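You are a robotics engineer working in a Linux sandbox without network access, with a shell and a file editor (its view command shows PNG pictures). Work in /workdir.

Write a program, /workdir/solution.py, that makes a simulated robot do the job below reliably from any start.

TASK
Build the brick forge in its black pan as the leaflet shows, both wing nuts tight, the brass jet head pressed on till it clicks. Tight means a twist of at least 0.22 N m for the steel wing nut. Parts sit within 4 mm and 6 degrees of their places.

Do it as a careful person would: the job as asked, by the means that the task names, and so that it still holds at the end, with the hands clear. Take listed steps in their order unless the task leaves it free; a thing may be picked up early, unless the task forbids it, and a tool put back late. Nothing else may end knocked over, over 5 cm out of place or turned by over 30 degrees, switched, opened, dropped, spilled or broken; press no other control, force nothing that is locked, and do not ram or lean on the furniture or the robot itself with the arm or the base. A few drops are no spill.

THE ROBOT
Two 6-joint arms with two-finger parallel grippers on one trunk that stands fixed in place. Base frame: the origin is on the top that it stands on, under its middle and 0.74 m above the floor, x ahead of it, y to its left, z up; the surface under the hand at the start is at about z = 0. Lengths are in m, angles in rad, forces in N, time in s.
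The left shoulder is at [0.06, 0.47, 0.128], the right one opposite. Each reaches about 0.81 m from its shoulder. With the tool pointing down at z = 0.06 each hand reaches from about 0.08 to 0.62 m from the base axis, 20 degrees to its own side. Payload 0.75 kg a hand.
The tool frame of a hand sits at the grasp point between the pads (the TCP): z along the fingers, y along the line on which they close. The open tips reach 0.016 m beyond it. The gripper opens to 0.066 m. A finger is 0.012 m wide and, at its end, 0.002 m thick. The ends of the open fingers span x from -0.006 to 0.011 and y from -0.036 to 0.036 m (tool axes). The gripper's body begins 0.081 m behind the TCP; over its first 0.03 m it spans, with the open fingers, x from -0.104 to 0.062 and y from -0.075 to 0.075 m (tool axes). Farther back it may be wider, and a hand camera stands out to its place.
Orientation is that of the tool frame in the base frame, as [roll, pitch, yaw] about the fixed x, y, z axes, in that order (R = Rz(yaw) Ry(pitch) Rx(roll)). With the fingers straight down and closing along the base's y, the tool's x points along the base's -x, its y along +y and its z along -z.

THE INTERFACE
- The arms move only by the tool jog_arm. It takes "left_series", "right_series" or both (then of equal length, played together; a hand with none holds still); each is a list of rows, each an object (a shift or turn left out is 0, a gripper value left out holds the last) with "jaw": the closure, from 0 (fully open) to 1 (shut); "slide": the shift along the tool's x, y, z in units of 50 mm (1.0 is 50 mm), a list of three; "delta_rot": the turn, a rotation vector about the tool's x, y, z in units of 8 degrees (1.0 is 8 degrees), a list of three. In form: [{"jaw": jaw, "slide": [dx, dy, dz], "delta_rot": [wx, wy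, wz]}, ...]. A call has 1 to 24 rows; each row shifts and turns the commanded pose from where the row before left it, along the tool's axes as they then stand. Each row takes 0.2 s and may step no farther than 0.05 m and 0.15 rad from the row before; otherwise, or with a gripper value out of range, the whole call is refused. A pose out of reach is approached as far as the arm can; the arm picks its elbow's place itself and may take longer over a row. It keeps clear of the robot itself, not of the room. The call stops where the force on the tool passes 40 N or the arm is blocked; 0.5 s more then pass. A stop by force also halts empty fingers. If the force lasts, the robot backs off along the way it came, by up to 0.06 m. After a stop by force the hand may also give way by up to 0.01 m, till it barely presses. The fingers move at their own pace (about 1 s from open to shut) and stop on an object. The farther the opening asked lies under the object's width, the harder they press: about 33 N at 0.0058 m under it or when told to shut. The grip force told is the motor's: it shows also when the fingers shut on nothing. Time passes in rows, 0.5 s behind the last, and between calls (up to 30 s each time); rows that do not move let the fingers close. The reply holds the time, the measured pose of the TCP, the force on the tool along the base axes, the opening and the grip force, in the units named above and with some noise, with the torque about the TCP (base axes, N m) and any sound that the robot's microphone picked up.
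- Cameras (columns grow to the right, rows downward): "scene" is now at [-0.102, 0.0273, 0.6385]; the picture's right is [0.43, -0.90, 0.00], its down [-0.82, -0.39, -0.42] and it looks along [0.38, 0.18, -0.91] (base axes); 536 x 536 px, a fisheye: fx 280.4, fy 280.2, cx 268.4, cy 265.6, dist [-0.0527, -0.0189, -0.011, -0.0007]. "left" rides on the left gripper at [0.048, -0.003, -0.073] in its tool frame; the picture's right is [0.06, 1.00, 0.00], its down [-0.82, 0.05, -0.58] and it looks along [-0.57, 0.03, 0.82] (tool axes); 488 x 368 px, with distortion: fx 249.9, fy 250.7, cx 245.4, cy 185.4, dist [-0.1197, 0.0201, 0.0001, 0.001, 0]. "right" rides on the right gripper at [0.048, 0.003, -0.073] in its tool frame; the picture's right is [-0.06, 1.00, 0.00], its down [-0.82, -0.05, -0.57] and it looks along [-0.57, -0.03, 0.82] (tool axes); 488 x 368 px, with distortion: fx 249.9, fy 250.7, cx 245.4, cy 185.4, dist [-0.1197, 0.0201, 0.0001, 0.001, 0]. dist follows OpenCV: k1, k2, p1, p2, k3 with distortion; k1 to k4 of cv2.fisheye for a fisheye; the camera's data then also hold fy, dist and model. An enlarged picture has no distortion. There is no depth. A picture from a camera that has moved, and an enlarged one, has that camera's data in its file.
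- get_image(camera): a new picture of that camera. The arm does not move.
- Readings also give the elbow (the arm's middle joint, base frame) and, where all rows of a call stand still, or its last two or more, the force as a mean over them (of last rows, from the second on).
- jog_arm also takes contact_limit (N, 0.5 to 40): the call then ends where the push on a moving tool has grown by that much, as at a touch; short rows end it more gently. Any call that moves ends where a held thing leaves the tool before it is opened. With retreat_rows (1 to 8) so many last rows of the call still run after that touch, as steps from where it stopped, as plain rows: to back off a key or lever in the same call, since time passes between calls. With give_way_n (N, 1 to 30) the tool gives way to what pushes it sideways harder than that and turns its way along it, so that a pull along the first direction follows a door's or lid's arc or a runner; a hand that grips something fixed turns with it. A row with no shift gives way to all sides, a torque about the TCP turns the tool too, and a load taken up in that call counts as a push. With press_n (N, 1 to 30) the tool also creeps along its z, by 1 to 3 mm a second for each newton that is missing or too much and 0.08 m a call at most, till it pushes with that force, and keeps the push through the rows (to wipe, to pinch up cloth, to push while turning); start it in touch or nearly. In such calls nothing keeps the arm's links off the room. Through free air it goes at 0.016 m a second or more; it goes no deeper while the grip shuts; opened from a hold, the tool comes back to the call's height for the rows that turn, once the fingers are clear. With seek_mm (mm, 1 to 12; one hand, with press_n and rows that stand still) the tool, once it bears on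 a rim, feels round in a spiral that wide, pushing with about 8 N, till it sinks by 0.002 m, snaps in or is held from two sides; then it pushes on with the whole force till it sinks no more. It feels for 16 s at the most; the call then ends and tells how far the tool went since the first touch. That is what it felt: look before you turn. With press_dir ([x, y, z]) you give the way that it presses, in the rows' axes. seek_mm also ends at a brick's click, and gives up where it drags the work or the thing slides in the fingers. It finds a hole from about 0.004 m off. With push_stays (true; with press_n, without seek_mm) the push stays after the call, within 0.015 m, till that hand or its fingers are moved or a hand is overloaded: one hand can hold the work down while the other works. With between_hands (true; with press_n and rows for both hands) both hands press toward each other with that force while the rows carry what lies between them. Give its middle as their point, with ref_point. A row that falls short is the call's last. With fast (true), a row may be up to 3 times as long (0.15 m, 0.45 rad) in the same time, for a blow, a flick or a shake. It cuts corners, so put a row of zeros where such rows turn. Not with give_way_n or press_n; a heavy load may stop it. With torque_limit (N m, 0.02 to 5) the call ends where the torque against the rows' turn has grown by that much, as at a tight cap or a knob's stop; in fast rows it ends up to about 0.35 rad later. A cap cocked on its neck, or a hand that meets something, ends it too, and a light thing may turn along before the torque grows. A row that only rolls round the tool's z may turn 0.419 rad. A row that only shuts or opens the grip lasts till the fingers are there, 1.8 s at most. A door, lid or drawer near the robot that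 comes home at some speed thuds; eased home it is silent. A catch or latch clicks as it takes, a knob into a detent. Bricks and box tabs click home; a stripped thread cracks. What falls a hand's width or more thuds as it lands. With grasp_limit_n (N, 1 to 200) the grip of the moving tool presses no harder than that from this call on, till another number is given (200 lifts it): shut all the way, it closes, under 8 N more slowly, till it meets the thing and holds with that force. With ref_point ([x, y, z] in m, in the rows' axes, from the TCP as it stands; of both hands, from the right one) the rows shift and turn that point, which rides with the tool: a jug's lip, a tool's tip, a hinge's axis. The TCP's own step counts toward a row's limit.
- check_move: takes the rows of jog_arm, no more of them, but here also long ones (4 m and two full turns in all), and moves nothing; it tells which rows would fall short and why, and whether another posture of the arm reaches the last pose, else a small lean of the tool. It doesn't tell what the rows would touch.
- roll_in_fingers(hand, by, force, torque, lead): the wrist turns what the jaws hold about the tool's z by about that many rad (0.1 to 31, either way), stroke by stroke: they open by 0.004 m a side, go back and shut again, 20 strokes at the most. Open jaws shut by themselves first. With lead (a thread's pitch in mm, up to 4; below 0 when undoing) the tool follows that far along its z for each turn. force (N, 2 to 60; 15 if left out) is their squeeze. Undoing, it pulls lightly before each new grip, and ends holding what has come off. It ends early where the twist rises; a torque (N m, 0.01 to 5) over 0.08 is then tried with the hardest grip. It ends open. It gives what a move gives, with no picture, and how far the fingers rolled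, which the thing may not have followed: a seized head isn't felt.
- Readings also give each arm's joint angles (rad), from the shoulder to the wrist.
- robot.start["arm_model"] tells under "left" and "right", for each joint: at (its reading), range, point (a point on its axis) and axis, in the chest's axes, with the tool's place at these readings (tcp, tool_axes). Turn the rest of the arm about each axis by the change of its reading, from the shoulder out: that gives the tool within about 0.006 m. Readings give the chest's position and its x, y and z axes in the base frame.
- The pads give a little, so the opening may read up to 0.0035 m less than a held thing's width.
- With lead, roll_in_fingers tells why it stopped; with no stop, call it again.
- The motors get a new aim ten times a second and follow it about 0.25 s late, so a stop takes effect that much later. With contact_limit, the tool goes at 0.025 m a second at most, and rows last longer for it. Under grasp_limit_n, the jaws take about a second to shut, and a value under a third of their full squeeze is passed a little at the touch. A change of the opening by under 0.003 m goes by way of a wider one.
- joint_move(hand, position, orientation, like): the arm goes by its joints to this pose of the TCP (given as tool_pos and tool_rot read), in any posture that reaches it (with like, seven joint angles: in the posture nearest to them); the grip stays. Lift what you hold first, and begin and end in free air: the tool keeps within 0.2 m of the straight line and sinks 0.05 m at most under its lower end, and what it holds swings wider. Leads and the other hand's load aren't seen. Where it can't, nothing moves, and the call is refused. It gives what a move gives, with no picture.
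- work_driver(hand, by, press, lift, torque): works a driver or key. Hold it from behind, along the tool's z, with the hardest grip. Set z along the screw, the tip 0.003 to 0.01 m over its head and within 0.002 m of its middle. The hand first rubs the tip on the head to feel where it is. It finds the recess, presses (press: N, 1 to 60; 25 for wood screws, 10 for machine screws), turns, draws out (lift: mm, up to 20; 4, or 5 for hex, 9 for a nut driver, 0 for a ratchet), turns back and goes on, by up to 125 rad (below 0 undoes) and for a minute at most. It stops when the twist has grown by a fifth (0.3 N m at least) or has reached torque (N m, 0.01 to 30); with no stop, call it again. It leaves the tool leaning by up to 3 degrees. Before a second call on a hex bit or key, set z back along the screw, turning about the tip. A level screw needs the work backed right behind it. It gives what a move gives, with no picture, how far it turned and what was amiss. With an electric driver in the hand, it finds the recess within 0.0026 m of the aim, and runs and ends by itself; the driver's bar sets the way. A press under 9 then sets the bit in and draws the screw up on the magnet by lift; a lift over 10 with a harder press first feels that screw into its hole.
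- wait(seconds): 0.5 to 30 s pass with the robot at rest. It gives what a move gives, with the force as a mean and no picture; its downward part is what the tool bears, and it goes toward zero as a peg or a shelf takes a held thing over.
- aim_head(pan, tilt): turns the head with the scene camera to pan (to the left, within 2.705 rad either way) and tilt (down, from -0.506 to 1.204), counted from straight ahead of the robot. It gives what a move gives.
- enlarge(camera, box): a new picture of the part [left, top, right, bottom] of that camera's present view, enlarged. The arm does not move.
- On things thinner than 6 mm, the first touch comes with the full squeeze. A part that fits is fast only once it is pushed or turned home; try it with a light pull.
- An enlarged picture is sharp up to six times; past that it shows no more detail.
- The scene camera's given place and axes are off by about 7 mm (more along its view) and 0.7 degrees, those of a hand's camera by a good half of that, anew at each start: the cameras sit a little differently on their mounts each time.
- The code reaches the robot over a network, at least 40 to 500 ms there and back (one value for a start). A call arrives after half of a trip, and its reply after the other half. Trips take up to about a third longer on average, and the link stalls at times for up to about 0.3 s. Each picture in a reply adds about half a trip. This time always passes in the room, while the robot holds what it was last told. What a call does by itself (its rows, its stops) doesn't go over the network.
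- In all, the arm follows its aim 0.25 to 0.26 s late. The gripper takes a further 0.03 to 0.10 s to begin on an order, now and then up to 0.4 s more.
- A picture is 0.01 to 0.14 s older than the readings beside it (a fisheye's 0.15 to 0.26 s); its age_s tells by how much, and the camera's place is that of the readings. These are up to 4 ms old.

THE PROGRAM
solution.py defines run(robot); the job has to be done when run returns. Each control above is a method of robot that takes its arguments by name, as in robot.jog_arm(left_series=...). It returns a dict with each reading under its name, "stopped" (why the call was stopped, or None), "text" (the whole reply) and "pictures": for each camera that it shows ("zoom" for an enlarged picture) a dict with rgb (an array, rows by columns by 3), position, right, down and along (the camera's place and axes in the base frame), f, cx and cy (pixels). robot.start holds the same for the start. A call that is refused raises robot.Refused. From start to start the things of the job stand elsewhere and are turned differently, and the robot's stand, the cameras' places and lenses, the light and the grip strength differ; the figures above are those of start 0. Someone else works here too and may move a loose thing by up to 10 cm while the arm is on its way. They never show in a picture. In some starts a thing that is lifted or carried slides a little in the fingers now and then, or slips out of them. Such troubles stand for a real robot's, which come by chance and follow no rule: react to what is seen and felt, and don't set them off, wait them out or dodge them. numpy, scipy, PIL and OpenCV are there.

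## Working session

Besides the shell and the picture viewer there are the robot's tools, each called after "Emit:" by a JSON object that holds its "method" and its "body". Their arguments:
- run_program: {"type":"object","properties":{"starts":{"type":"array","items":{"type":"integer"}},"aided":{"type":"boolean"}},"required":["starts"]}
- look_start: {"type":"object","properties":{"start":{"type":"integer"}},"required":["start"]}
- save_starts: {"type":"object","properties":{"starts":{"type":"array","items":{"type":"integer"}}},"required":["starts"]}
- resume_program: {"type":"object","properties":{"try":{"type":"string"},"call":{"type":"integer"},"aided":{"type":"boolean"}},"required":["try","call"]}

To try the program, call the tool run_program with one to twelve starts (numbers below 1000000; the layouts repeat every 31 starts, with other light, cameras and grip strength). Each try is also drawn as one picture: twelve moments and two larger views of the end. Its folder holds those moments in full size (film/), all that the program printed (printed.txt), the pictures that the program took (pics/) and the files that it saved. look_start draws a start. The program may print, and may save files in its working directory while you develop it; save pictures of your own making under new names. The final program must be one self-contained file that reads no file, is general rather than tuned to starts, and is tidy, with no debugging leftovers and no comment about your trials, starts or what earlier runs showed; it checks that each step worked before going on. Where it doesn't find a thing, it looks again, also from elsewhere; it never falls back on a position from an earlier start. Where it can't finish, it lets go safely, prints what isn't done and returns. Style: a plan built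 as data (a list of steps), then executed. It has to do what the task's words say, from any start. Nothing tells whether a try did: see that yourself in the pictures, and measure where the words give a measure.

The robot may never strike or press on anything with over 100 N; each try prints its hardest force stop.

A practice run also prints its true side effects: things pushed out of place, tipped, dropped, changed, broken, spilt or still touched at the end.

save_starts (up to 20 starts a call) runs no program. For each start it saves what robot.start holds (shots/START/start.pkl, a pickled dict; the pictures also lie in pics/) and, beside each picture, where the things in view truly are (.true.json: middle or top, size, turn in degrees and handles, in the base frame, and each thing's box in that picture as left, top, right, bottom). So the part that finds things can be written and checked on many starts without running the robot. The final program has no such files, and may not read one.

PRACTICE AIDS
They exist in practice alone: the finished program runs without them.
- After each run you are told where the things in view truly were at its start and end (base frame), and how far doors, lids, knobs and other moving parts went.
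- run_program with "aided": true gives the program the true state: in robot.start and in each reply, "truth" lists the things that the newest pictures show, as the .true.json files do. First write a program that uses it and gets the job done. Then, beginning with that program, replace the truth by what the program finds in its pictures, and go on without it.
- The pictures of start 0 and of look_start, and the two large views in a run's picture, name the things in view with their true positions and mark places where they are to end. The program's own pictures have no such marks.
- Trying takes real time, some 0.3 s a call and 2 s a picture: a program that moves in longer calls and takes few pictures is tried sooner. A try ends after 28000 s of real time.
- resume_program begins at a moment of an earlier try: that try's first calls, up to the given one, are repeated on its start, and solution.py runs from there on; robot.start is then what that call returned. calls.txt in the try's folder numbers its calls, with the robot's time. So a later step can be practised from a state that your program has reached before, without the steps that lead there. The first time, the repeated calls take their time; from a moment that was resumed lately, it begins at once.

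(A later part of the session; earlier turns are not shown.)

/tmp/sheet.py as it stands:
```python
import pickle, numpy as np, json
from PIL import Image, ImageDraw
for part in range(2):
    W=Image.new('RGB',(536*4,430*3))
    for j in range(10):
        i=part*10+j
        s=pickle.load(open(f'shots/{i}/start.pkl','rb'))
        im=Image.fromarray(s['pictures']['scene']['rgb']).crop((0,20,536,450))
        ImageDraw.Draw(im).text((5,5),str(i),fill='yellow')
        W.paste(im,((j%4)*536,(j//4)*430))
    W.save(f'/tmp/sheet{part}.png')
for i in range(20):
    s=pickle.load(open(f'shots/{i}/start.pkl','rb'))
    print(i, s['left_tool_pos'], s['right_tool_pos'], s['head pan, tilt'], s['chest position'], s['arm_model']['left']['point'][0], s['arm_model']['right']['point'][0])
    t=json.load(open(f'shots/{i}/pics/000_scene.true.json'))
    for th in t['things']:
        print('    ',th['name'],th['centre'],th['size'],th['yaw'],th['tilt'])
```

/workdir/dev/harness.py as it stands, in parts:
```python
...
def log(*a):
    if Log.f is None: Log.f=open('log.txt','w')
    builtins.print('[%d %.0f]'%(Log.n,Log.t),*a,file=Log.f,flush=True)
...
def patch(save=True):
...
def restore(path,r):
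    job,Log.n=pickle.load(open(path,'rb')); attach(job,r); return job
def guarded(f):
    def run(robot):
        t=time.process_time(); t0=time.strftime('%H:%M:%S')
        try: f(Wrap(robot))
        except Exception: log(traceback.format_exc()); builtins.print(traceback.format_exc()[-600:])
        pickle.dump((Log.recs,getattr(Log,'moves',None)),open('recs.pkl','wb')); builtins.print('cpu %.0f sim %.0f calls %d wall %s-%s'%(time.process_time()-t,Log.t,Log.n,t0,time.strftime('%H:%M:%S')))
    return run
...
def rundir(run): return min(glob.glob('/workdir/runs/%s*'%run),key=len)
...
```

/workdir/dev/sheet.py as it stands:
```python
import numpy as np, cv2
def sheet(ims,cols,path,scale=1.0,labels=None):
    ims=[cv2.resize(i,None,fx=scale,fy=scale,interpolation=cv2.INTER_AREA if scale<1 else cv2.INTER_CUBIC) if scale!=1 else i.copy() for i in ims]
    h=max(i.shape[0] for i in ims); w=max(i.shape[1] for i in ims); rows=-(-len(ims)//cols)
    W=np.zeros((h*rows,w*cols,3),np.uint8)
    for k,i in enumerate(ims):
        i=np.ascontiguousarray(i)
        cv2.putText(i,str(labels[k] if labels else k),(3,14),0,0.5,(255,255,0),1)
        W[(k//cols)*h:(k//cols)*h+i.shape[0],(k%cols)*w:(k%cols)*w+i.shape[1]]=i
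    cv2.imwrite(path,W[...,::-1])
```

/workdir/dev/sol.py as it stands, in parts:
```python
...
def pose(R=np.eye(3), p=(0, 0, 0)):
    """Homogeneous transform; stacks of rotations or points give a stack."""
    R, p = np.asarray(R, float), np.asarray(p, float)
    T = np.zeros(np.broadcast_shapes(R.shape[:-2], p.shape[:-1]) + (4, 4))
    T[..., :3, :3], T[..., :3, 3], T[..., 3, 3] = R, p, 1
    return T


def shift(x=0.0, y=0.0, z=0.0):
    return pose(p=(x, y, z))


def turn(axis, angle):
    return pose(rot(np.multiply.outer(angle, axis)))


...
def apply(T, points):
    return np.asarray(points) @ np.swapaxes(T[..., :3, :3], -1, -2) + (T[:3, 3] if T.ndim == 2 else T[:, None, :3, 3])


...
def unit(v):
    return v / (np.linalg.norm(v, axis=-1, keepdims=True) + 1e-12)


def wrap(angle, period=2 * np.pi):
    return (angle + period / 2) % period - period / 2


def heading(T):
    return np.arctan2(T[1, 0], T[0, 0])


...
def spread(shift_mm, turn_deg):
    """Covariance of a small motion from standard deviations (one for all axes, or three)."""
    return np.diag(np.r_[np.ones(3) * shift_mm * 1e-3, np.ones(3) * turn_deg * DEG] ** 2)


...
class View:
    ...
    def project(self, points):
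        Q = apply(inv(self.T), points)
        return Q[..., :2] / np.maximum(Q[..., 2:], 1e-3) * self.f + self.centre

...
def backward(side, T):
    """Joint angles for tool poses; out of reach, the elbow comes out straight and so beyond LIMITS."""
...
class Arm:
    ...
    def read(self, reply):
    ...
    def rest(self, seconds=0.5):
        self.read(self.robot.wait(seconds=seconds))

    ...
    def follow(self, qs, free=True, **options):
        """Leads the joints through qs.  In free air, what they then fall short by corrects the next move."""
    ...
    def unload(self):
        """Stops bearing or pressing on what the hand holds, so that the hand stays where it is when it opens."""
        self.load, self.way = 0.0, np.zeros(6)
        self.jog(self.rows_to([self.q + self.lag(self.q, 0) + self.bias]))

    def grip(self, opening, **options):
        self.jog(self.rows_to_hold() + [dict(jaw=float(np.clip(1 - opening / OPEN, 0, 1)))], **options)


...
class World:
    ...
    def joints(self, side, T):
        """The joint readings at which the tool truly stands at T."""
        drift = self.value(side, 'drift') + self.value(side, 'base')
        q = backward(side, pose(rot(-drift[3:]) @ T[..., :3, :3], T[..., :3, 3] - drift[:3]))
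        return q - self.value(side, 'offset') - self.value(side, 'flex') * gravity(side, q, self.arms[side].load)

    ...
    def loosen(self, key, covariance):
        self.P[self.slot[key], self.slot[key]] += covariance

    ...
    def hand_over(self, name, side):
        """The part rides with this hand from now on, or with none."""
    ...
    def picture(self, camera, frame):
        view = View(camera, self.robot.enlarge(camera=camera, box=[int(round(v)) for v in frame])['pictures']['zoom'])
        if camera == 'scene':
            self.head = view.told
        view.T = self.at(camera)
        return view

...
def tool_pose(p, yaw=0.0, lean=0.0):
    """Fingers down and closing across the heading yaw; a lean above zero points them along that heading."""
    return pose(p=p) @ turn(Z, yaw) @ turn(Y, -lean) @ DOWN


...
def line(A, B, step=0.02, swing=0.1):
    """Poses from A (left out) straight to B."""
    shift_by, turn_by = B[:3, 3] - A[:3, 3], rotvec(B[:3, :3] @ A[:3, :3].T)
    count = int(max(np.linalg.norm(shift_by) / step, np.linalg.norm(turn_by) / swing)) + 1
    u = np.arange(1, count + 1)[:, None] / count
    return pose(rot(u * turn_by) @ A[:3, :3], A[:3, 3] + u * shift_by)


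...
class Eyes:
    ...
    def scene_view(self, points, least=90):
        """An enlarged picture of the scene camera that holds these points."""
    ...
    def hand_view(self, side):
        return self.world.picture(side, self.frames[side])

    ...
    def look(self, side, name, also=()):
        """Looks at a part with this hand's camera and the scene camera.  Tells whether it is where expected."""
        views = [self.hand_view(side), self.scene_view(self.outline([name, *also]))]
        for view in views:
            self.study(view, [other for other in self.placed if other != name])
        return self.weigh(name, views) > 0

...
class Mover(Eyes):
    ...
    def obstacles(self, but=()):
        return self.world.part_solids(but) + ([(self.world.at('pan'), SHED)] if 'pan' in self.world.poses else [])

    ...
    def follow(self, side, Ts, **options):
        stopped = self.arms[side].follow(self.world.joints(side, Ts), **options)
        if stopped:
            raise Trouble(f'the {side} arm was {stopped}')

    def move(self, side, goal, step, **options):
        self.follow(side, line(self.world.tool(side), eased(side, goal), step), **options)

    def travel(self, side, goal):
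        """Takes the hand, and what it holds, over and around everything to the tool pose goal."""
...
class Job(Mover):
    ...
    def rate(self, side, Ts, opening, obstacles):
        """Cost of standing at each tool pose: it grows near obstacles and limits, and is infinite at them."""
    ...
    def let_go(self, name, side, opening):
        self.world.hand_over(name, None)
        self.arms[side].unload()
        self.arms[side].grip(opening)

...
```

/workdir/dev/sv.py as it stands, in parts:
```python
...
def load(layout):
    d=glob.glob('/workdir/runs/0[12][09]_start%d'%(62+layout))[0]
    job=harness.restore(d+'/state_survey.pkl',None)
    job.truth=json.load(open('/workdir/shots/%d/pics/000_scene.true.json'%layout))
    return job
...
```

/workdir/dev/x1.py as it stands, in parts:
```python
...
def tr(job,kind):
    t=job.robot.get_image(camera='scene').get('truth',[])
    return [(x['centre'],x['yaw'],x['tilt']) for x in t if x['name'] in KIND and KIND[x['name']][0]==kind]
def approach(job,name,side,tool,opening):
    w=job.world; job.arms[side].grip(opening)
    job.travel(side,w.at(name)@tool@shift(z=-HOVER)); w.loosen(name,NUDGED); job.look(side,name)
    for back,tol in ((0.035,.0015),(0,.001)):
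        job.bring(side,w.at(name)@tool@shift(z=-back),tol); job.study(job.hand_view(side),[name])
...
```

Emit:
{"method": "run_program", "body": {"starts": [2,20,22,24,27,28], "aided": true}}

```text
start 2: the program ran to its end; ended at 175 s after 108 calls; force stops 0; side effects: none; picture: runs/034_start2/film.png
truly, at the start (base frame, m): orange hearth tile middle [0.37, 0.148, 0.012], turned -113.0 degrees; back wall brick middle [0.575, 0.227, 0.043], turned -175.0 degrees; long wall brick middle [0.376, 0.262, 0.043], turned 109.0 degrees; long wall brick middle [0.376, 0.36, 0.043], turned -98.0 degrees; orange door brick middle [0.063, -0.194, 0.028], turned 149.0 degrees; forge roof middle [0.383, -0.214, 0.031], turned 68.0 degrees; burner tube middle [0.145, -0.318, 0.058], turned 54.0 degrees; steel wing nut middle [0.202, 0.22, 0.013], turned 166.0 degrees; steel wing nut middle [0.614, 0.289, 0.013], turned 19.0 degrees; brass jet head middle [0.396, -0.421, 0.027], turned -173.0 degrees; leaflet middle [0.631, -0.279, 0.133], turned -89.0 degrees
truly, at the end (base frame, m): orange hearth tile middle [0.373, 0.152, 0.012], turned -117.0 degrees; back wall brick middle [0.575, 0.227, 0.043], turned -175.0 degrees; long wall brick middle [0.376, 0.262, 0.043], turned 109.0 degrees; long wall brick middle [0.376, 0.36, 0.043], turned -98.0 degrees; orange door brick middle [0.063, -0.194, 0.028], turned 149.0 degrees; forge roof middle [0.383, -0.214, 0.031], turned 68.0 degrees; burner tube middle [0.145, -0.318, 0.058], turned 54.0 degrees; steel wing nut middle [0.202, 0.22, 0.013], turned 166.0 degrees; steel wing nut middle [0.614, 0.289, 0.013], turned 19.0 degrees; brass jet head middle [0.396, -0.421, 0.027], turned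 -173.0 degrees
cpu 47 sim 174 calls 108 wall 04:53:08-04:59:36

start 20: the program ran to its end; ended at 142 s after 72 calls; force stops 0; side effects: none; picture: runs/034_start20/film.png
truly, at the start (base frame, m): orange hearth tile middle [0.422, 0.326, 0.013], turned 173.0 degrees; back wall brick middle [0.606, 0.062, 0.043], turned -124.0 degrees; long wall brick middle [0.562, 0.243, 0.043], turned 156.0 degrees; long wall brick middle [0.262, 0.224, 0.043], turned 158.0 degrees; orange door brick middle [0.14, -0.344, 0.028], turned 4.0 degrees; forge roof middle [0.391, -0.286, 0.031], turned 93.0 degrees; burner tube middle [0.202, -0.18, 0.058], turned -75.0 degrees; steel wing nut middle [0.307, 0.388, 0.013], turned 178.0 degrees; steel wing nut middle [0.213, 0.007, 0.013], turned -86.0 degrees; brass jet head middle [0.34, -0.127, 0.027], turned -15.0 degrees; leaflet middle [0.611, -0.253, 0.133], turned -88.0 degrees
truly, at the end (base frame, m): orange hearth tile middle [0.422, 0.326, 0.013], turned 173.0 degrees; back wall brick middle [0.559, 0.068, 0.043], turned -123.0 degrees; long wall brick middle [0.562, 0.243, 0.043], turned 156.0 degrees; long wall brick middle [0.262, 0.224, 0.043], turned 158.0 degrees; orange door brick middle [0.14, -0.344, 0.028], turned 4.0 degrees; forge roof middle [0.391, -0.286, 0.031], turned 93.0 degrees; burner tube middle [0.202, -0.18, 0.058], turned -75.0 degrees; steel wing nut middle [0.307, 0.388, 0.013], turned 178.0 degrees; steel wing nut middle [0.213, 0.007, 0.013], turned -86.0 degrees; brass jet head middle [0.34, -0.127, 0.027], turned -15.0 degrees; leaflet middle [0.611, -0.253, 0.133], turned -88.0 degrees
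cpu 45 sim 142 calls 72 wall 04:53:08-04:58:28

start 22: the program ran to its end; ended at 131 s after 61 calls; force stops 0; side effects: none; picture: runs/034_start22/film.png
truly, at the start (base frame, m): orange hearth tile middle [0.364, 0.184, 0.013], turned 91.0 degrees; back wall brick middle [0.614, 0.153, 0.043], turned -138.0 degrees; long wall brick middle [0.209, 0.105, 0.043], turned -18.0 degrees; long wall brick middle [0.308, 0.33, 0.043], turned 8.0 degrees; orange door brick middle [0.168, -0.12, 0.028], turned -40.0 degrees; forge roof middle [0.375, -0.257, 0.031], turned 178.0 degrees; burner tube middle [0.11, -0.193, 0.015], turned -58.0 degrees; steel wing nut middle [0.602, 0.377, 0.013], turned -1.0 degrees; steel wing nut middle [0.095, -0.027, 0.013], turned 12.0 degrees; brass jet head middle [0.345, -0.439, 0.027], turned 114.0 degrees; leaflet middle [0.601, -0.245, 0.133], turned -88.0 degrees
truly, at the end (base frame, m): orange hearth tile middle [0.364, 0.184, 0.013], turned 91.0 degrees; back wall brick middle [0.556, 0.185, 0.043], turned -137.0 degrees; long wall brick middle [0.209, 0.105, 0.043], turned -18.0 degrees; long wall brick middle [0.308, 0.33, 0.043], turned 8.0 degrees; orange door brick middle [0.168, -0.12, 0.028], turned -40.0 degrees; forge roof middle [0.375, -0.257, 0.031], turned 178.0 degrees; burner tube middle [0.11, -0.193, 0.015], turned -58.0 degrees; steel wing nut middle [0.602, 0.377, 0.013], turned -1.0 degrees; steel wing nut middle [0.095, -0.027, 0.013], turned 12.0 degrees; brass jet head middle [0.345, -0.439, 0.027], turned 114.0 degrees; leaflet middle [0.601, -0.245, 0.133], turned -88.0 degrees
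cpu 55 sim 130 calls 61 wall 04:53:29-04:58:22

start 24: the program ran to its end; ended at 155 s after 65 calls; force stops 0; side effects: none; picture: runs/034_start24/film.png
truly, at the start (base frame, m): orange hearth tile middle [0.151, 0.093, 0.013], turned -153.0 degrees; back wall brick middle [0.433, 0.201, 0.043], turned -18.0 degrees; long wall brick middle [0.295, 0.307, 0.043], turned -107.0 degrees; long wall brick middle [0.509, 0.403, 0.043], turned 30.0 degrees; orange door brick middle [0.219, -0.046, 0.028], turned -130.0 degrees; forge roof middle [0.362, -0.317, 0.031], turned -87.0 degrees; burner tube middle [0.085, -0.351, 0.058], turned -78.0 degrees; steel wing nut middle [0.33, 0.122, 0.013], turned 146.0 degrees; steel wing nut middle [0.215, 0.236, 0.013], turned -166.0 degrees; brass jet head middle [0.182, -0.258, 0.015], turned -131.0 degrees
truly, at the end (base frame, m): orange hearth tile middle [0.151, 0.093, 0.013], turned -153.0 degrees; back wall brick middle [0.433, 0.201, 0.043], turned -18.0 degrees; long wall brick middle [0.295, 0.307, 0.043], turned -107.0 degrees; long wall brick middle [0.509, 0.403, 0.043], turned 30.0 degrees; orange door brick middle [0.219, -0.046, 0.028], turned -130.0 degrees; forge roof middle [0.362, -0.317, 0.031], turned -87.0 degrees; burner tube middle [0.085, -0.351, 0.058], turned -78.0 degrees; steel wing nut middle [0.33, 0.122, 0.013], turned 146.0 degrees; steel wing nut middle [0.215, 0.236, 0.013], turned -166.0 degrees; brass jet head middle [0.182, -0.258, 0.015], turned -131.0 degrees
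cpu 67 sim 155 calls 65 wall 04:53:32-04:58:56

start 27: the program ran to its end; ended at 84 s after 30 calls; force stops 0; side effects: none; picture: runs/034_start27/film.png
truly, at the start (base frame, m): orange hearth tile middle [0.335, 0.239, 0.013], turned -90.0 degrees; back wall brick middle [0.626, 0.153, 0.043], turned -16.0 degrees; long wall brick middle [0.153, 0.035, 0.043], turned 0.0 degrees; long wall brick middle [0.378, 0.373, 0.043], turned 74.0 degrees; orange door brick middle [0.221, 0.026, 0.028], turned -86.0 degrees; forge roof middle [0.393, -0.22, 0.031], turned 91.0 degrees; burner tube middle [0.338, -0.338, 0.015], turned 55.0 degrees; steel wing nut middle [0.087, 0.271, 0.013], turned 29.0 degrees; steel wing nut middle [0.215, 0.236, 0.013], turned -50.0 degrees; brass jet head middle [0.34, -0.406, 0.027], turned 26.0 degrees; leaflet middle [0.604, -0.177, 0.133], turned -89.0 degrees
truly, at the end (base frame, m): orange hearth tile middle [0.335, 0.239, 0.013], turned -90.0 degrees; back wall brick middle [0.626, 0.153, 0.043], turned -16.0 degrees; long wall brick middle [0.153, 0.035, 0.043], turned 0.0 degrees; long wall brick middle [0.378, 0.373, 0.043], turned 74.0 degrees; orange door brick middle [0.221, 0.026, 0.028], turned -86.0 degrees; forge roof middle [0.393, -0.22, 0.031], turned 91.0 degrees; burner tube middle [0.338, -0.338, 0.015], turned 55.0 degrees; steel wing nut middle [0.087, 0.271, 0.013], turned 29.0 degrees; steel wing nut middle [0.215, 0.236, 0.013], turned -50.0 degrees; brass jet head middle [0.34, -0.406, 0.027], turned 26.0 degrees; leaflet middle [0.604, -0.177, 0.133], turned -89.0 degrees
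cpu 46 sim 83 calls 30 wall 04:53:07-04:56:49

start 28: the program ran to its end; ended at 78 s after 32 calls; force stops 0; side effects: none; picture: runs/034_start28/film.png
truly, at the start (base frame, m): orange hearth tile middle [0.339, 0.208, 0.013], turned 44.0 degrees; back wall brick middle [0.621, 0.142, 0.043], turned -152.0 degrees; long wall brick middle [0.356, 0.32, 0.043], turned -93.0 degrees; long wall brick middle [0.175, 0.373, 0.043], turned -76.0 degrees; orange door brick middle [0.143, 0.004, 0.028], turned -158.0 degrees; forge roof middle [0.336, -0.235, 0.031], turned 46.0 degrees; burner tube middle [0.129, -0.312, 0.058], turned -176.0 degrees; steel wing nut middle [0.509, 0.345, 0.013], turned -17.0 degrees; steel wing nut middle [0.177, 0.16, 0.013], turned -117.0 degrees; brass jet head middle [0.099, -0.328, 0.015], turned -3.0 degrees; leaflet middle [0.605, -0.232, 0.133], turned -88.0 degrees
truly, at the end (base frame, m): orange hearth tile middle [0.339, 0.208, 0.013], turned 44.0 degrees; back wall brick middle [0.621, 0.142, 0.043], turned -152.0 degrees; long wall brick middle [0.356, 0.32, 0.043], turned -93.0 degrees; long wall brick middle [0.175, 0.373, 0.043], turned -76.0 degrees; orange door brick middle [0.143, 0.004, 0.028], turned -158.0 degrees; forge roof middle [0.336, -0.235, 0.031], turned 46.0 degrees; burner tube middle [0.129, -0.312, 0.058], turned -176.0 degrees; steel wing nut middle [0.509, 0.345, 0.013], turned -17.0 degrees; steel wing nut middle [0.177, 0.16, 0.013], turned -117.0 degrees; brass jet head middle [0.099, -0.328, 0.015], turned -3.0 degrees
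cpu 46 sim 78 calls 32 wall 04:53:10-04:56:43
```

```bash
cd /workdir; grep -E "\] (W|TRUE)" runs/034_start2/log.txt | cut -c1-150; for s in 20 22; do grep -E "\] (HOLD|TRUE|closed|drag|open|end)" runs/034_start$s/log.txt | cut -c1-150; done; for s in 20 22 24 27 28; do echo == $s; grep -E "MISSING|\]    [a-z]" runs/034_start$s/log.txt | cut -d']' -f2- | tr -s ' ' | sed 's/TRUE//' | tr '\n' ';'; echo; done
```

```text
[47 111] W -1 1 hand -0.1 F [ 3.7 -9.3 -2.1] T [ 0.82 -0.05  0.38] 0.0516 None
[48 112] W -1 2 hand -0.6 F [  3.7 -12.6  -5.3] T [ 0.65 -0.16  0.79] 0.0516 None
[49 113] W -1 3 hand -1.7 F [  1.5 -12.8  -7.3] T [ 0.42 -0.45  1.04] 0.0516 None
[50 114] W -1 4 hand -2.8 F [  2.1 -15.   -7. ] T [ 0.34 -0.31  1.3 ] 0.0517 None
[51 115] W -1 5 hand -4.8 F [  0.  -14.3  -5.7] T [ 0.26 -0.18  1.34] 0.0519 None
[52 116] W -1 6 hand -7.2 F [ -2.9 -14.   -4.6] T [ 0.36 -0.2   1.4 ] 0.052 None
[53 118] W -1 7 hand -9.9 F [ -2.8 -12.   -9.5] T [ 0.3  -0.46  1.4 ] 0.0522 None
[54 119] W -1 8 hand -12.2 F [-10.5  -6.    0.3] T [ 0.12 -0.16  1.44] 0.0524 None
[55 119] TRUE [([0.377, 0.156, 0.012], -121.0, 1)]
[57 122] W 1 1 hand 0.3 F [-1.1  5.1  0.6] T [-0.23  0.08 -0.38] 0.0524 None
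[58 123] W 1 2 hand 2.4 F [2.4 5.  0.1] T [-0.06  0.09 -0.49] 0.052 None
[59 124] W 1 3 hand 4.0 F [1.7 9.1 3.8] T [ 0.21  0.26 -0.74] 0.0519 None
[60 125] W 1 4 hand 5.0 F [-0.8 13.9  3.3] T [-0.04 -0.22 -0.98] 0.0519 None
[61 126] W 1 5 hand 6.5 F [-0.2 15.6  4.9] T [ 0.06  0.08 -1.15] 0.052 None
[62 127] W 1 6 hand 8.9 F [ 0.1 16.   4.6] T [-0.03  0.1  -1.25] 0.052 None
[63 128] W 1 7 hand 11.8 F [-0.9 20.5  6.6] T [ 0.03 -0.05 -1.26] 0.053 None
[64 129] W 1 8 hand 14.5 F [-1.1 20.7  5.3] T [-0.22  0.   -1.2 ] 0.0534 None
[65 129] TRUE [([0.373, 0.152, 0.012], -117.0, 1)]
[67 132] W -1 1 hand -0.9 F [ 1.9 -6.7  0.3] T [0.29 0.05 0.27] 0.0529 None
[68 133] W -1 2 hand -3.0 F [ 1.9 -8.9 -4.6] T [ 0.03 -0.14  0.48] 0.0525 None
[69 134] W -1 3 hand -5.1 F [  2.5 -11.6  -7. ] T [ 0.05 -0.05  0.53] 0.0517 None
[70 135] W -1 4 hand -6.5 F [  2.1 -14.5  -6.8] T [ 0.17 -0.17  0.73] 0.0516 None
[71 136] W -1 5 hand -8.0 F [ -2.2 -11.2  -7.5] T [ 0.19 -0.28  0.93] 0.0516 None
[72 138] W -1 6 hand -9.8 F [-9.6 -6.1  0.4] T [ 0.18 -0.44  1.11] 0.0517 None
[73 139] W -1 7 hand -11.7 F [-11.5  -5.9   0. ] T [ 0.08 -0.28  1.19] 0.0517 None
[74 140] W -1 8 hand -13.7 F [-11.6  -7.4   0. ] T [0.13 0.1  1.31] 0.052 None
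[75 140] TRUE [([0.377, 0.156, 0.012], -121.0, 1)]
[77 143] W 1 1 hand 0.3 F [-2.9  5.6  1. ] T [-0.22  0.03 -0.36] 0.052 None
[78 144] W 1 2 hand 2.0 F [-1.8  7.6  0.5] T [-0.35  0.07 -0.55] 0.052 None
[79 145] W 1 3 hand 2.8 F [0.8 9.5 1.9] T [-0.07  0.33 -0.88] 0.0519 None
[80 146] W 1 4 hand 4.3 F [ 0.  10.7  1.4] T [-0.22  0.19 -1.09] 0.0519 None
[81 147] W 1 5 hand 5.9 F [ 2.1 12.7 -0.1] T [-0.36  0.07 -1.26] 0.0519 None
[82 148] W 1 6 hand 8.1 F [-0.5 14.8 -0.1] T [-0.25 -0.06 -1.34] 0.0521 None
[83 149] W 1 7 hand 11.0 F [ 1.7 16.2  3.3] T [ 0.05  0.37 -1.34] 0.0527 None
[84 150] W 1 8 hand 13.8 F [-1.  19.   3.4] T [-0.24  0.02 -1.32] 0.0531 None
[85 150] TRUE [([0.372, 0.151, 0.012], -116.0, 1)]
[87 153] W -1 1 hand -0.8 F [ 2.7 -7.2  0.4] T [0.28 0.   0.32] 0.0526 None
[88 154] W -1 2 hand -2.8 F [ 1.8 -8.6 -2.2] T [ 0.05 -0.16  0.44] 0.0524 None
[89 156] W -1 3 hand -5.1 F [  2.8 -11.1  -1. ] T [ 0.2  -0.02  0.55] 0.0516 None
[90 157] W -1 4 hand -6.1 F [  1.7 -14.8  -0.7] T [ 0.15 -0.07  0.79] 0.0516 None
[91 158] W -1 5 hand -7.6 F [-7.7 -5.7  0.4] T [ 0.   -0.3   0.98] 0.0517 None
[92 159] W -1 6 hand -9.2 F [-7.3 -7.8  0.5] T [ 0.05 -0.16  1.18] 0.0516 None
[93 160] W -1 7 hand -11.1 F [-10.6  -7.3  -0.6] T [ 0.01 -0.19  1.27] 0.0517 None
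[94 161] W -1 8 hand -14.0 F [-12.2  -4.7   0.4] T [ 0.01 -0.28  1.27] 0.052 None
[95 161] TRUE [([0.377, 0.156, 0.012], -121.0, 1)]
[97 164] W 1 1 hand 0.6 F [0.7 3.4 6.7] T [ 0.09  0.14 -0.28] 0.0519 None
[98 165] W 1 2 hand 2.0 F [0.  5.2 0.2] T [-0.22 -0.09 -0.6 ] 0.052 None
[99 166] W 1 3 hand 2.9 F [-0.3  8.3  2.3] T [-0.11 -0.08 -0.87] 0.052 None
[100 167] W 1 4 hand 4.2 F [ 0.  11.8  1.6] T [-0.39  0.08 -1.11] 0.0521 None
[101 168] W 1 5 hand 5.8 F [ 1.  11.5  3.1] T [-0.05  0.33 -1.25] 0.0517 None
[102 169] W 1 6 hand 8.0 F [ 0.4 14.3  3.2] T [ 0.02  0.07 -1.38] 0.0524 None
[103 170] W 1 7 hand 11.0 F [ 0.7 15.9  2.9] T [-0.45  0.08 -1.29] 0.0528 None
[104 172] W 1 8 hand 13.2 F [-2.2 19.2  6.3] T [-0.08 -0.03 -1.34] 0.0533 None
[105 172] TRUE [([0.374, 0.152, 0.012], -117.0, 1)]
[108 174] TRUE [([0.373, 0.152, 0.012], -117.0, 1)]
[33 91] HOLD 1.6702051245085467 0 0.0 -29.999999999999996 9.071491105815396
[54 119] TRUE [([0.606, 0.062, 0.043], -124.0, 0)]
[57 124] closed 0.0378 [ 4.2 -2.4  4.4] [([0.612, 0.057, 0.044], -124.0, 8)]
[60 127] drag 0.0326 [ 0.6  1.3 -4.2] None [([0.598, 0.061, 0.045], -123.0, 19)]
[62 129] drag 0.0318 [-5.2  5.1  1. ] None [([0.585, 0.062, 0.045], -123.0, 20)]
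[64 131] drag 0.0318 [ 4.6 -2.9  3.6] None [([0.571, 0.066, 0.045], -123.0, 18)]
[66 133] drag 0.0318 [-4.4  5.3  2.1] None [([0.553, 0.072, 0.044], -123.0, 13)]
[70 139] open [([0.559, 0.068, 0.043], -123.0, 0)]
[72 142] end [([0.559, 0.068, 0.043], -123.0, 0)]
[32 92] HOLD 1.3089969389957472 0 0.0 -25.0 8.877109223411285
[43 107] TRUE [([0.614, 0.153, 0.043], -138.0, 0)]
[46 112] closed 0.0335 [ 3.1 -1.5  2.6] [([0.622, 0.144, 0.045], -137.0, 16)]
[49 115] drag 0.0325 [-5.1  3.3  1.1] None [([0.603, 0.155, 0.044], -137.0, 11)]
[51 118] drag 0.0324 [-3.5  2.6  0.6] None [([0.589, 0.164, 0.044], -137.0, 7)]
[53 120] drag 0.032 [-7.2  4.2 -0.2] None [([0.573, 0.174, 0.043], -137.0, 2)]
[55 122] drag 0.0316 [-3.4  2.   0.2] None [([0.558, 0.184, 0.043], -137.0, 2)]
[59 127] open [([0.556, 0.185, 0.043], -137.0, 0)]
[61 130] end [([0.556, 0.185, 0.043], -137.0, 0)]
== 20
 MISSING []; leaflet ; roof  d[0, 6, 0] tilt 0/0; first wall  d[-6, 7, -1] tilt 0/0; second wall  d[-5, 4, -1] tilt 0/0; back wall  d[-5, 7, -1] tilt 0/0; tile  d[-7, 5, -1] tilt 0/0; door  d[1, 2, -1] tilt 0/0; jet head  d[-2, 5, 0] tilt 0/0; tube  d[-1, 2, -1] tilt 0/0; first nut  d[-8, 5, 0] tilt 0/0; second nut  d[-3, 2, -1] tilt 0/0;
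== 22
 MISSING []; leaflet ; roof  d[7, -8, 0] tilt 0/0; first wall  d[5, -8, -1] tilt 0/0; second wall  d[5, -8, -1] tilt 0/0; back wall  d[6, -7, -1] tilt 0/0; tile  d[6, -7, -1] tilt 0/0; door  d[6, -9, -1] tilt 0/0; jet head  d[8, -9, 0] tilt 0/0; tube  d[7, -8, -1] tilt 90/90; first nut  d[7, -8, -1] tilt 0/0; second nut  d[5, -6, -1] tilt 0/0;
== 24
 MISSING ['tube']; leaflet ; roof  d[6, 5, 0] tilt 0/0; first wall  d[-1, 7, -1] tilt 0/0; second wall  d[-2, 3, -1] tilt 0/0; back wall  d[0, 4, -1] tilt 0/0; tile  d[0, 0, -1] tilt 0/0; door  d[2, 2, -1] tilt 0/0; jet head  d[4, 1, 0] tilt 90/90; first nut  d[-1, 2, -1] tilt 0/0; second nut  d[1, 3, -1] tilt 0/0;
== 27
 MISSING []; leaflet  d[-1, 7, 0] tilt 0/0; roof  d[1, 7, 0] tilt 0/0; first wall  d[-2, 7, -1] tilt 0/0; second wall  d[0, 5, -1] tilt 0/0; back wall  d[-1, 8, -1] tilt 0/0; tile  d[-1, 7, -1] tilt 0/0; door  d[1, 6, -1] tilt 0/0; jet head  d[3, 7, 0] tilt 0/0; tube  d[2, 6, -1] tilt 90/90; first nut  d[-1, 6, -1] tilt 0/0; second nut  d[-2, 7, -1] tilt 0/0;
== 28
 MISSING []; leaflet ; roof  d[2, -1, 0] tilt 0/0; first wall  d[2, -1, -1] tilt 0/0; second wall  d[3, -1, -1] tilt 0/0; back wall  d[2, -1, -1] tilt 0/0; tile  d[2, -1, -1] tilt 0/0; door  d[2, -1, -1] tilt 0/0; jet head  d[3, -2, 0] tilt 90/90; tube  d[2, -1, -1] tilt 0/0; first nut  d[3, 0, -1] tilt 0/0; second nut  d[2, -1, 0] tilt 0/0;
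```

```bash
cd /workdir; grep CHECK runs/034_start2/log.txt; sed -n 30,36p runs/034_start2/calls.txt | cut -c1-100; cat > dev/x2.py <<'E'
from x1 import *
def rock(job,dx,lift,pull,cycles):
    w=job.world; side='left'; arm=job.arms[side]; T=w.at('tile')
    tools=[shift(dx)@tool_pose(.026*Z,y) for y in (0,np.pi)]
    tool=min(tools,key=lambda t:abs(backward(side,w.at('tile')@t)[5]))
    approach(job,'tile',side,tool,OPEN); arm.grip(0); arm.rest(); w.hand_over('tile',side); job.widths['tile']=.052
    way=rot(-25*DEG*Z)@T[:3,0]; H=w.tool(side); axis=np.cross(T[:3,0],Z); jam=apply(T,(-.07,0,0))
    for k in range(cycles):
        adv=(w.tool(side)[:3,3]-H[:3,3])@way if k else 0
        for a in (lift,-1.5):
            G=pose(p=way*(adv*.8+pull))@pose(p=jam)@turn(axis,a*DEG)@pose(p=-jam)@H
            s=arm.follow(w.joints(side,line(w.tool(side),G,.006)[-3:]),False)
            log('R',k,a,'hand',((w.tool(side)[:3,3]-H[:3,3])*1e3).round(1),'F',arm.force,'T',arm.torque,arm.opening,s)
            if s: break
        if k%2 or s: log('TRUE',tr(job,'tile'))
        if s: break
    job.let_go('tile',side,OPEN); w.loosen('tile',spread(np.array([6,6,1]),np.array([1,1,4]))); job.move(side,w.tool(side)@shift(z=-.05),.008); job.look(side,'tile'); log('TRUE',tr(job,'tile'))
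def go(robot):
    patch(); job=restore(rundir('034_start2')+'/state_survey.pkl',robot); w=job.world
    for a in job.arms.values(): a.read(robot.start)
    T=w.at('tile')
    if T[0,0]>0: w.poses['tile']=T@turn(Z,np.pi)
    rock(job,0,9,.008,6); rock(job,.04,9,.008,8)
run=guarded(go)
E
cat > solution.py <<'E'
import sys; sys.path.insert(0,'/workdir/dev')
from x2 import run
E
```

```text
[33 92] CHECKPOINT survey
30 87.4 s jog_arm
31 87.8 s enlarge
32 91.8 s jog_arm
33 92.2 s enlarge
34 93.8 s jog_arm
35 95.8 s jog_arm
36 97.7 s jog_arm
```

Emit:
{"method": "resume_program", "body": {"try": "034_start2", "call": 32, "aided": true}}

```text
start 2: the program ran to its end; ended at 184 s after 70 calls; force stops 0; side effects: none; picture: runs/035_start2/film.png
truly, at the start (base frame, m): orange hearth tile middle [0.37, 0.148, 0.012], turned -113.0 degrees; back wall brick middle [0.575, 0.227, 0.043], turned -175.0 degrees; long wall brick middle [0.376, 0.262, 0.043], turned 109.0 degrees; long wall brick middle [0.376, 0.36, 0.043], turned -98.0 degrees; orange door brick middle [0.063, -0.194, 0.028], turned 149.0 degrees; forge roof middle [0.383, -0.214, 0.031], turned 68.0 degrees; burner tube middle [0.145, -0.318, 0.058], turned 54.0 degrees; steel wing nut middle [0.202, 0.22, 0.013], turned 166.0 degrees; steel wing nut middle [0.614, 0.289, 0.013], turned 19.0 degrees; brass jet head middle [0.396, -0.421, 0.027], turned -173.0 degrees; leaflet middle [0.631, -0.279, 0.133], turned -89.0 degrees
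truly, at the end (base frame, m): orange hearth tile middle [0.372, 0.152, 0.012], turned -116.0 degrees; back wall brick middle [0.575, 0.227, 0.043], turned -175.0 degrees; long wall brick middle [0.376, 0.262, 0.043], turned 108.0 degrees; long wall brick middle [0.376, 0.36, 0.043], turned -98.0 degrees; orange door brick middle [0.063, -0.194, 0.028], turned 149.0 degrees; forge roof middle [0.383, -0.214, 0.031], turned 68.0 degrees; burner tube middle [0.145, -0.318, 0.058], turned 54.0 degrees; steel wing nut middle [0.202, 0.22, 0.013], turned 166.0 degrees; steel wing nut middle [0.614, 0.289, 0.013], turned 19.0 degrees; brass jet head middle [0.396, -0.421, 0.027], turned -173.0 degrees
cpu 8 sim 180 calls 103 wall 05:03:10-05:06:10
```

```bash
cd /workdir; grep -E "\] (R|TRUE)" runs/035_start2/log.txt | cut -c1-150
```

```text
[45 107] R 0 9 hand [-5.8  3.1  2.8] F [-15.8  14.6 -15.3] T [-3.99 -3.15  0.01] 0.0522 None
[46 108] R 0 -1.5 hand [-7.4  4.8  3.5] F [-0.1  0.2  7.9] T [ 0.56  0.26 -0.11] 0.0514 None
[47 110] R 1 9 hand [-5.8  3.9  3.8] F [  4.6  -7.2 -16.3] T [ 0.32 -0.6  -0.19] 0.0515 None
[48 111] R 1 -1.5 hand [-7.8  5.2  4. ] F [ 8.1 -9.1  0.3] T [ 0.75 -0.02 -0.05] 0.0519 None
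[49 111] TRUE [([0.371, 0.149, 0.012], -114.0, 1)]
[50 113] R 2 9 hand [-6.2  4.4  4.2] F [  4.5  -7.2 -15.3] T [ 0.01 -0.59 -0.13] 0.0521 None
[51 115] R 2 -1.5 hand [-8.1  5.9  4.6] F [ 7.1 -8.   2.3] T [ 0.47  0.18 -0.07] 0.0521 None
[52 116] R 3 9 hand [-6.6  4.5  4.7] F [  2.1  -5.5 -15. ] T [ 0.03 -0.53 -0.12] 0.0521 None
[53 117] R 3 -1.5 hand [-8.6  5.9  5.2] F [ 6.1 -7.8  2.7] T [ 0.54  0.1  -0.08] 0.0521 None
[54 117] TRUE [([0.371, 0.149, 0.012], -114.0, 1)]
[55 119] R 4 9 hand [-7.1  4.8  5.2] F [  2.1  -3.9 -13.1] T [-0.17 -0.46 -0.14] 0.0521 None
[56 121] R 4 -1.5 hand [-9.4  6.5  5.5] F [ 6.2 -8.4  3.4] T [ 0.44  0.07 -0.09] 0.0521 None
[57 122] R 5 9 hand [-7.6  5.5  5.7] F [  4.   -6.1 -14.2] T [ 0.08 -0.55 -0.13] 0.0521 None
[58 124] R 5 -1.5 hand [-9.8  6.9  5.9] F [ 6.5 -8.6  4.4] T [ 0.6  -0.04 -0.07] 0.0521 None
[59 124] TRUE [([0.371, 0.149, 0.012], -114.0, 1)]
[65 129] TRUE [([0.371, 0.149, 0.012], -114.0, 1)]
[78 151] R 0 9 hand [-0.1  0.3  3.1] F [  8.6  -9.9 -30. ] T [-0.19 -0.46 -0.02] 0.0516 None
[79 152] R 0 -1.5 hand [-1.7  2.4  2.8] F [ 5.4 -6.5  5.5] T [ 0.54  0.08 -0.04] 0.0517 None
[80 154] R 1 9 hand [-0.5  2.1  4.5] F [  8.5 -10.  -27.7] T [-0.1  -0.39 -0.12] 0.0514 None
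[81 155] R 1 -1.5 hand [-2.6  4.1  4.5] F [ 6.7 -6.8  4.2] T [ 0.37  0.14 -0.06] 0.0515 None
[82 155] TRUE [([0.372, 0.151, 0.012], -115.0, 1)]
[83 157] R 2 9 hand [-1.5  3.2  5.9] F [  6.6  -8.4 -24.3] T [-0.08 -0.39 -0.18] 0.0522 None
[84 159] R 2 -1.5 hand [-3.6  5.5  6. ] F [ 4.6 -4.3  8.6] T [ 0.41  0.18 -0.16] 0.0518 None
[85 160] R 3 9 hand [-2.3  4.5  7.2] F [  6.2  -7.6 -21.9] T [-0.1  -0.38 -0.15] 0.0517 None
[86 162] R 3 -1.5 hand [-4.7  6.7  7. ] F [ 4.1 -3.1  9.7] T [ 0.34  0.16 -0.18] 0.052 None
[87 162] TRUE [([0.372, 0.151, 0.012], -116.0, 1)]
[88 164] R 4 9 hand [-3.3  5.4  8.2] F [  6.6  -7.8 -21. ] T [-0.29 -0.31 -0.24] 0.0519 None
[89 165] R 4 -1.5 hand [-6.   7.6  8.4] F [ 2.3 -2.2 11.2] T [ 0.4   0.09 -0.13] 0.052 None
[90 167] R 5 9 hand [-4.9  6.5 10.2] F [  5.2  -6.2 -17.7] T [-0.17 -0.38 -0.22] 0.0518 None
[91 168] R 5 -1.5 hand [-7.2  8.5 10.1] F [ 0.9 -0.4 12.1] T [ 0.18  0.15 -0.18] 0.0519 None
[92 168] TRUE [([0.372, 0.152, 0.012], -116.0, 1)]
[93 170] R 6 9 hand [-5.5  7.1 10.5] F [  4.1  -6.2 -16.7] T [-0.29 -0.31 -0.14] 0.0519 None
[94 172] R 6 -1.5 hand [-7.9  9.  10.3] F [ 1.2 -0.5 13.5] T [ 0.34  0.09 -0.18] 0.0518 None
[95 173] R 7 9 hand [-6.1  7.6 11. ] F [  4.7  -6.3 -17.3] T [-0.21 -0.32 -0.15] 0.0519 None
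[96 175] R 7 -1.5 hand [-8.5  9.4 10.4] F [ 0.3 -0.6 13.7] T [ 0.2   0.15 -0.19] 0.0519 None
[97 175] TRUE [([0.372, 0.152, 0.012], -116.0, 1)]
[103 180] TRUE [([0.372, 0.152, 0.012], -116.0, 1)]
```

```bash
cd /workdir; cat > dev/x3.py <<'E'
from x1 import *
def go(robot):
    patch(); job=restore(rundir('034_start2')+'/state_survey.pkl',robot); w=job.world
    for a in job.arms.values(): a.read(robot.start)
    side='left'; jam=apply(w.at('pan'),(0.04,0.1,0.02)); k=0
    job.arms[side].grip(OPEN)
    for yaw,lean,d,z in ((-25,30,.07,.06),(-25,20,.0,.075),(-80,0,-.03,.07),(-40,35,.05,.05)):
        G=tool_pose(jam*(1,1,0)+rot(yaw*DEG*Z)@X*-d+z*Z,yaw*DEG,lean*DEG)
        c=job.rate(side,G[None],OPEN,job.obstacles())[0]; log('cost',c)
        if not np.isfinite(c): continue
        job.travel(side,G); v=job.hand_view(side); u=v.project(jam[None])[0]; log(u,v.size)
        cv2.imwrite('w%d.png'%k,v.rgb[...,::-1])
        u=u*np.array([488,368])/v.size; u=np.clip(u,70,(418,298))
        cv2.imwrite('z%d.png'%k,w.picture(side,np.r_[u-70,u+70]).rgb[...,::-1]); k+=1
    cv2.imwrite('z9.png',job.scene_view(jam+0.04*AROUND,50).rgb[...,::-1])
run=guarded(go)
E
cat > solution.py <<'E'
import sys; sys.path.insert(0,'/workdir/dev')
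from x3 import run
E
```

```text
(no output)
```

Emit:
{"method": "resume_program", "body": {"try": "034_start2", "call": 32, "aided": true}}

```text
start 2: the program ran to its end; ended at 114 s after 16 calls; force stops 0; side effects: none; picture: runs/036_start2/film.png
truly, at the start (base frame, m): orange hearth tile middle [0.37, 0.148, 0.012], turned -113.0 degrees; back wall brick middle [0.575, 0.227, 0.043], turned -175.0 degrees; long wall brick middle [0.376, 0.262, 0.043], turned 109.0 degrees; long wall brick middle [0.376, 0.36, 0.043], turned -98.0 degrees; orange door brick middle [0.063, -0.194, 0.028], turned 149.0 degrees; forge roof middle [0.383, -0.214, 0.031], turned 68.0 degrees; burner tube middle [0.145, -0.318, 0.058], turned 54.0 degrees; steel wing nut middle [0.202, 0.22, 0.013], turned 166.0 degrees; steel wing nut middle [0.614, 0.289, 0.013], turned 19.0 degrees; brass jet head middle [0.396, -0.421, 0.027], turned -173.0 degrees; leaflet middle [0.631, -0.279, 0.133], turned -89.0 degrees
truly, at the end (base frame, m): orange hearth tile middle [0.37, 0.148, 0.012], turned -113.0 degrees; back wall brick middle [0.575, 0.227, 0.043], turned -175.0 degrees; long wall brick middle [0.376, 0.262, 0.043], turned 109.0 degrees; long wall brick middle [0.376, 0.36, 0.043], turned -98.0 degrees; orange door brick middle [0.063, -0.194, 0.028], turned 149.0 degrees; forge roof middle [0.383, -0.214, 0.031], turned 68.0 degrees; burner tube middle [0.145, -0.318, 0.058], turned 54.0 degrees; steel wing nut middle [0.202, 0.22, 0.013], turned 166.0 degrees; brass jet head middle [0.396, -0.421, 0.027], turned -173.0 degrees
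cpu 1 sim 112 calls 49 wall 05:07:01-05:07:35
```

```bash
cd /workdir/dev; python3 - <<'E'
from dv import *
fs=sorted(glob.glob('/workdir/runs/036_start2/z*.png')); print(fs)
sheet([(255*(cv2.imread(f)[...,::-1]/255.)**.55).astype(np.uint8) for f in fs],3,'/tmp/a.png',1)
E
```

```text
['/workdir/runs/036_start2/z0.png', '/workdir/runs/036_start2/z1.png', '/workdir/runs/036_start2/z2.png', '/workdir/runs/036_start2/z9.png']
```

View /tmp/a.png

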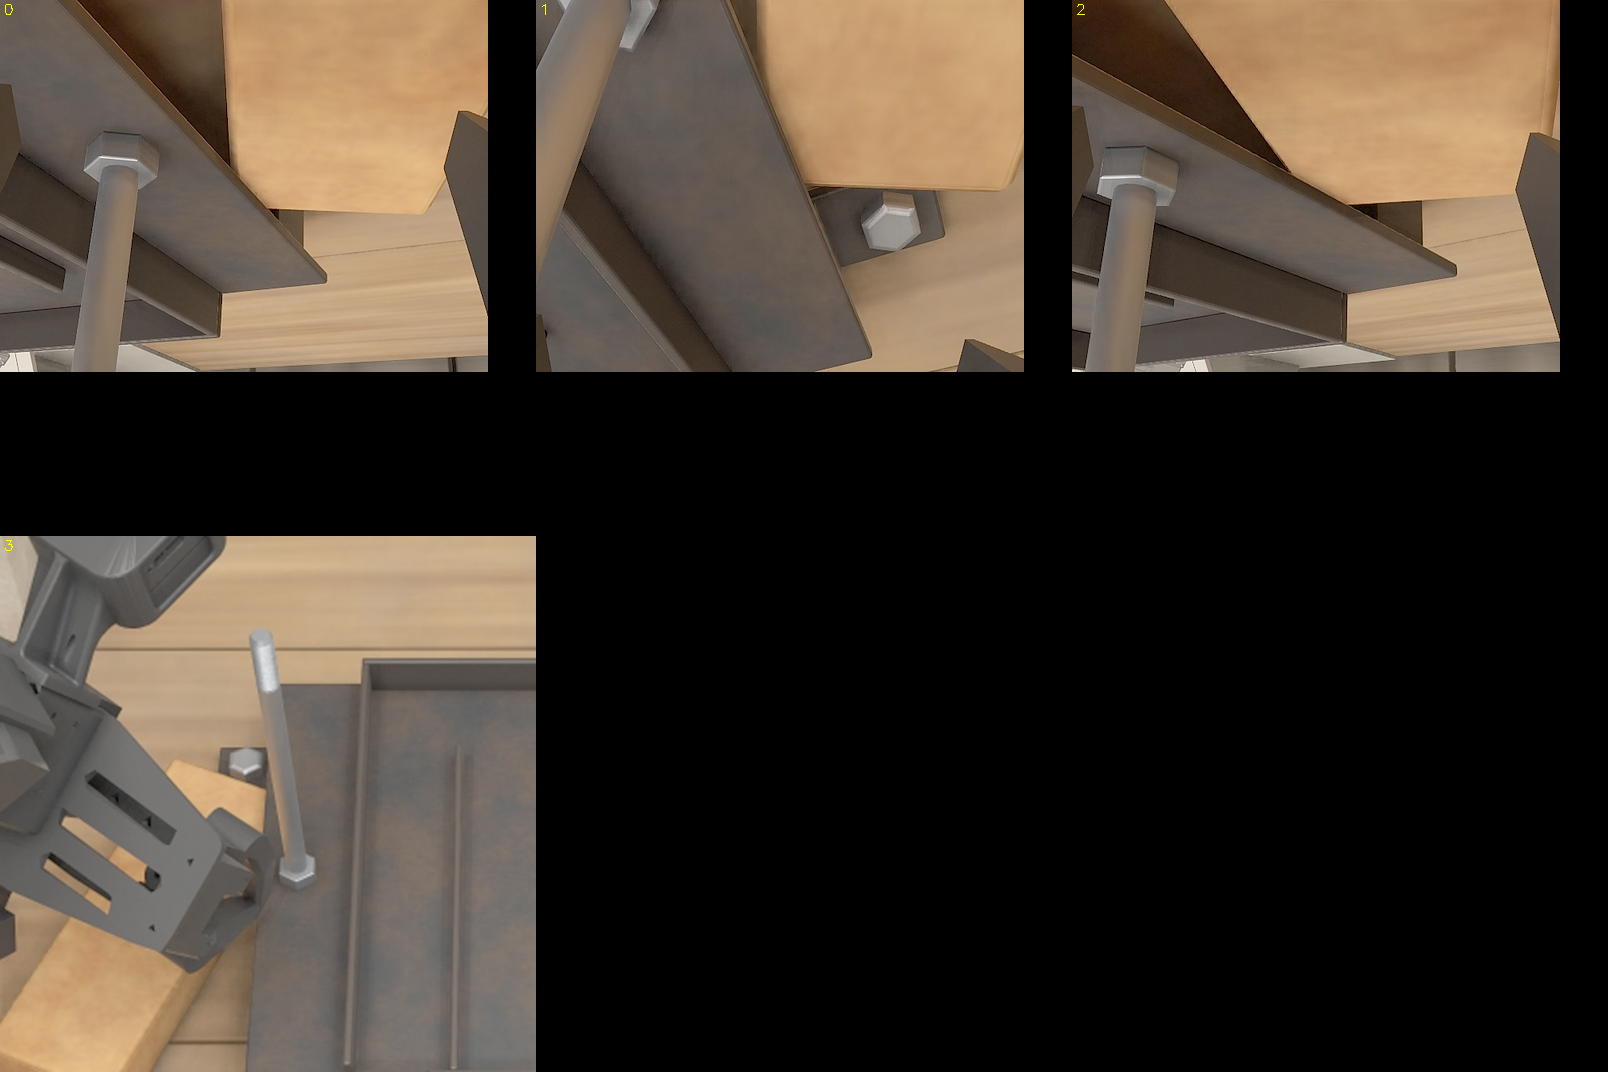

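```bash
cd /workdir; cat > dev/x4.py <<'E'
from x1 import *
def go(robot):
    patch(); job=restore(rundir('034_start2')+'/state_survey.pkl',robot); w=job.world
    for a in job.arms.values(): a.read(robot.start)
    T=w.at('tile')
    if T[0,0]>0: w.poses['tile']=T@turn(Z,np.pi)
    side='left'; arm=job.arms[side]
    tools=[shift(.062)@tool_pose(.022*Z,y) for y in (0,np.pi)]
    tool=min(tools,key=lambda t:abs(backward(side,w.at('tile')@t)[5]))
    approach(job,'tile',side,tool,OPEN); arm.grip(0); arm.rest()
    T=w.at('tile'); H=w.tool(side); jam=apply(T,(-.075,.0,0)); push=0
    for k in range(26):
        r=w.tool(side)[:3,3]-jam; r0=H[:3,3]-jam; ang=wrap(np.arctan2(r[1],r[0])-np.arctan2(r0[1],r0[0]))
        f=np.linalg.norm(arm.force); push+=.004 if f<25 else .0015 if f<33 else 0 if f<36 else -.001
        tang=np.cross(unit(r*(1,1,0)),Z)
        G=pose(p=tang*push+unit(r*(1,1,0))*.004)@pose(p=jam)@turn(Z,ang)@pose(p=-jam)@H@turn(Z,min(k,5)*DEG)
        s=arm.follow(w.joints(side,G[None]),False)
        log('W',k,'push %.0f ang %.1f hand %.1f'%(push*1e3,ang/DEG,wrap(heading(w.tool(side))-heading(H))/DEG),'F',arm.force,'T',arm.torque,arm.opening,s)
        if k%3==2: log('TRUE',tr(job,'tile'))
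        if s or ang<-25*DEG: break
    arm.unload(); arm.grip(OPEN); log('TRUE',tr(job,'tile'))
run=guarded(go)
E
cat > solution.py <<'E'
import sys; sys.path.insert(0,'/workdir/dev')
from x4 import run
E
```

```text
(no output)
```

Emit:
{"method": "resume_program", "body": {"try": "034_start2", "call": 32, "aided": true}}

```text
start 2: the program ran to its end; ended at 139 s after 44 calls; force stops 0; side effects: bf side1 is still touched; picture: runs/037_start2/film.png
truly, at the start (base frame, m): orange hearth tile middle [0.37, 0.148, 0.012], turned -113.0 degrees; back wall brick middle [0.575, 0.227, 0.043], turned -175.0 degrees; long wall brick middle [0.376, 0.262, 0.043], turned 109.0 degrees; long wall brick middle [0.376, 0.36, 0.043], turned -98.0 degrees; orange door brick middle [0.063, -0.194, 0.028], turned 149.0 degrees; forge roof middle [0.383, -0.214, 0.031], turned 68.0 degrees; burner tube middle [0.145, -0.318, 0.058], turned 54.0 degrees; steel wing nut middle [0.202, 0.22, 0.013], turned 166.0 degrees; steel wing nut middle [0.614, 0.289, 0.013], turned 19.0 degrees; brass jet head middle [0.396, -0.421, 0.027], turned -173.0 degrees; leaflet middle [0.631, -0.279, 0.133], turned -89.0 degrees
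truly, at the end (base frame, m): orange hearth tile middle [0.385, 0.171, 0.013], turned -134.0 degrees; back wall brick middle [0.575, 0.227, 0.043], turned -175.0 degrees; long wall brick middle [0.371, 0.285, 0.044], turned 108.0 degrees; long wall brick middle [0.376, 0.361, 0.043], turned -98.0 degrees; orange door brick middle [0.063, -0.194, 0.028], turned 149.0 degrees; forge roof middle [0.383, -0.214, 0.031], turned 68.0 degrees; burner tube middle [0.145, -0.318, 0.058], turned 54.0 degrees; steel wing nut middle [0.202, 0.22, 0.013], turned 166.0 degrees; brass jet head middle [0.396, -0.421, 0.027], turned -173.0 degrees
cpu 2 sim 138 calls 77 wall 05:08:41-05:10:23
```

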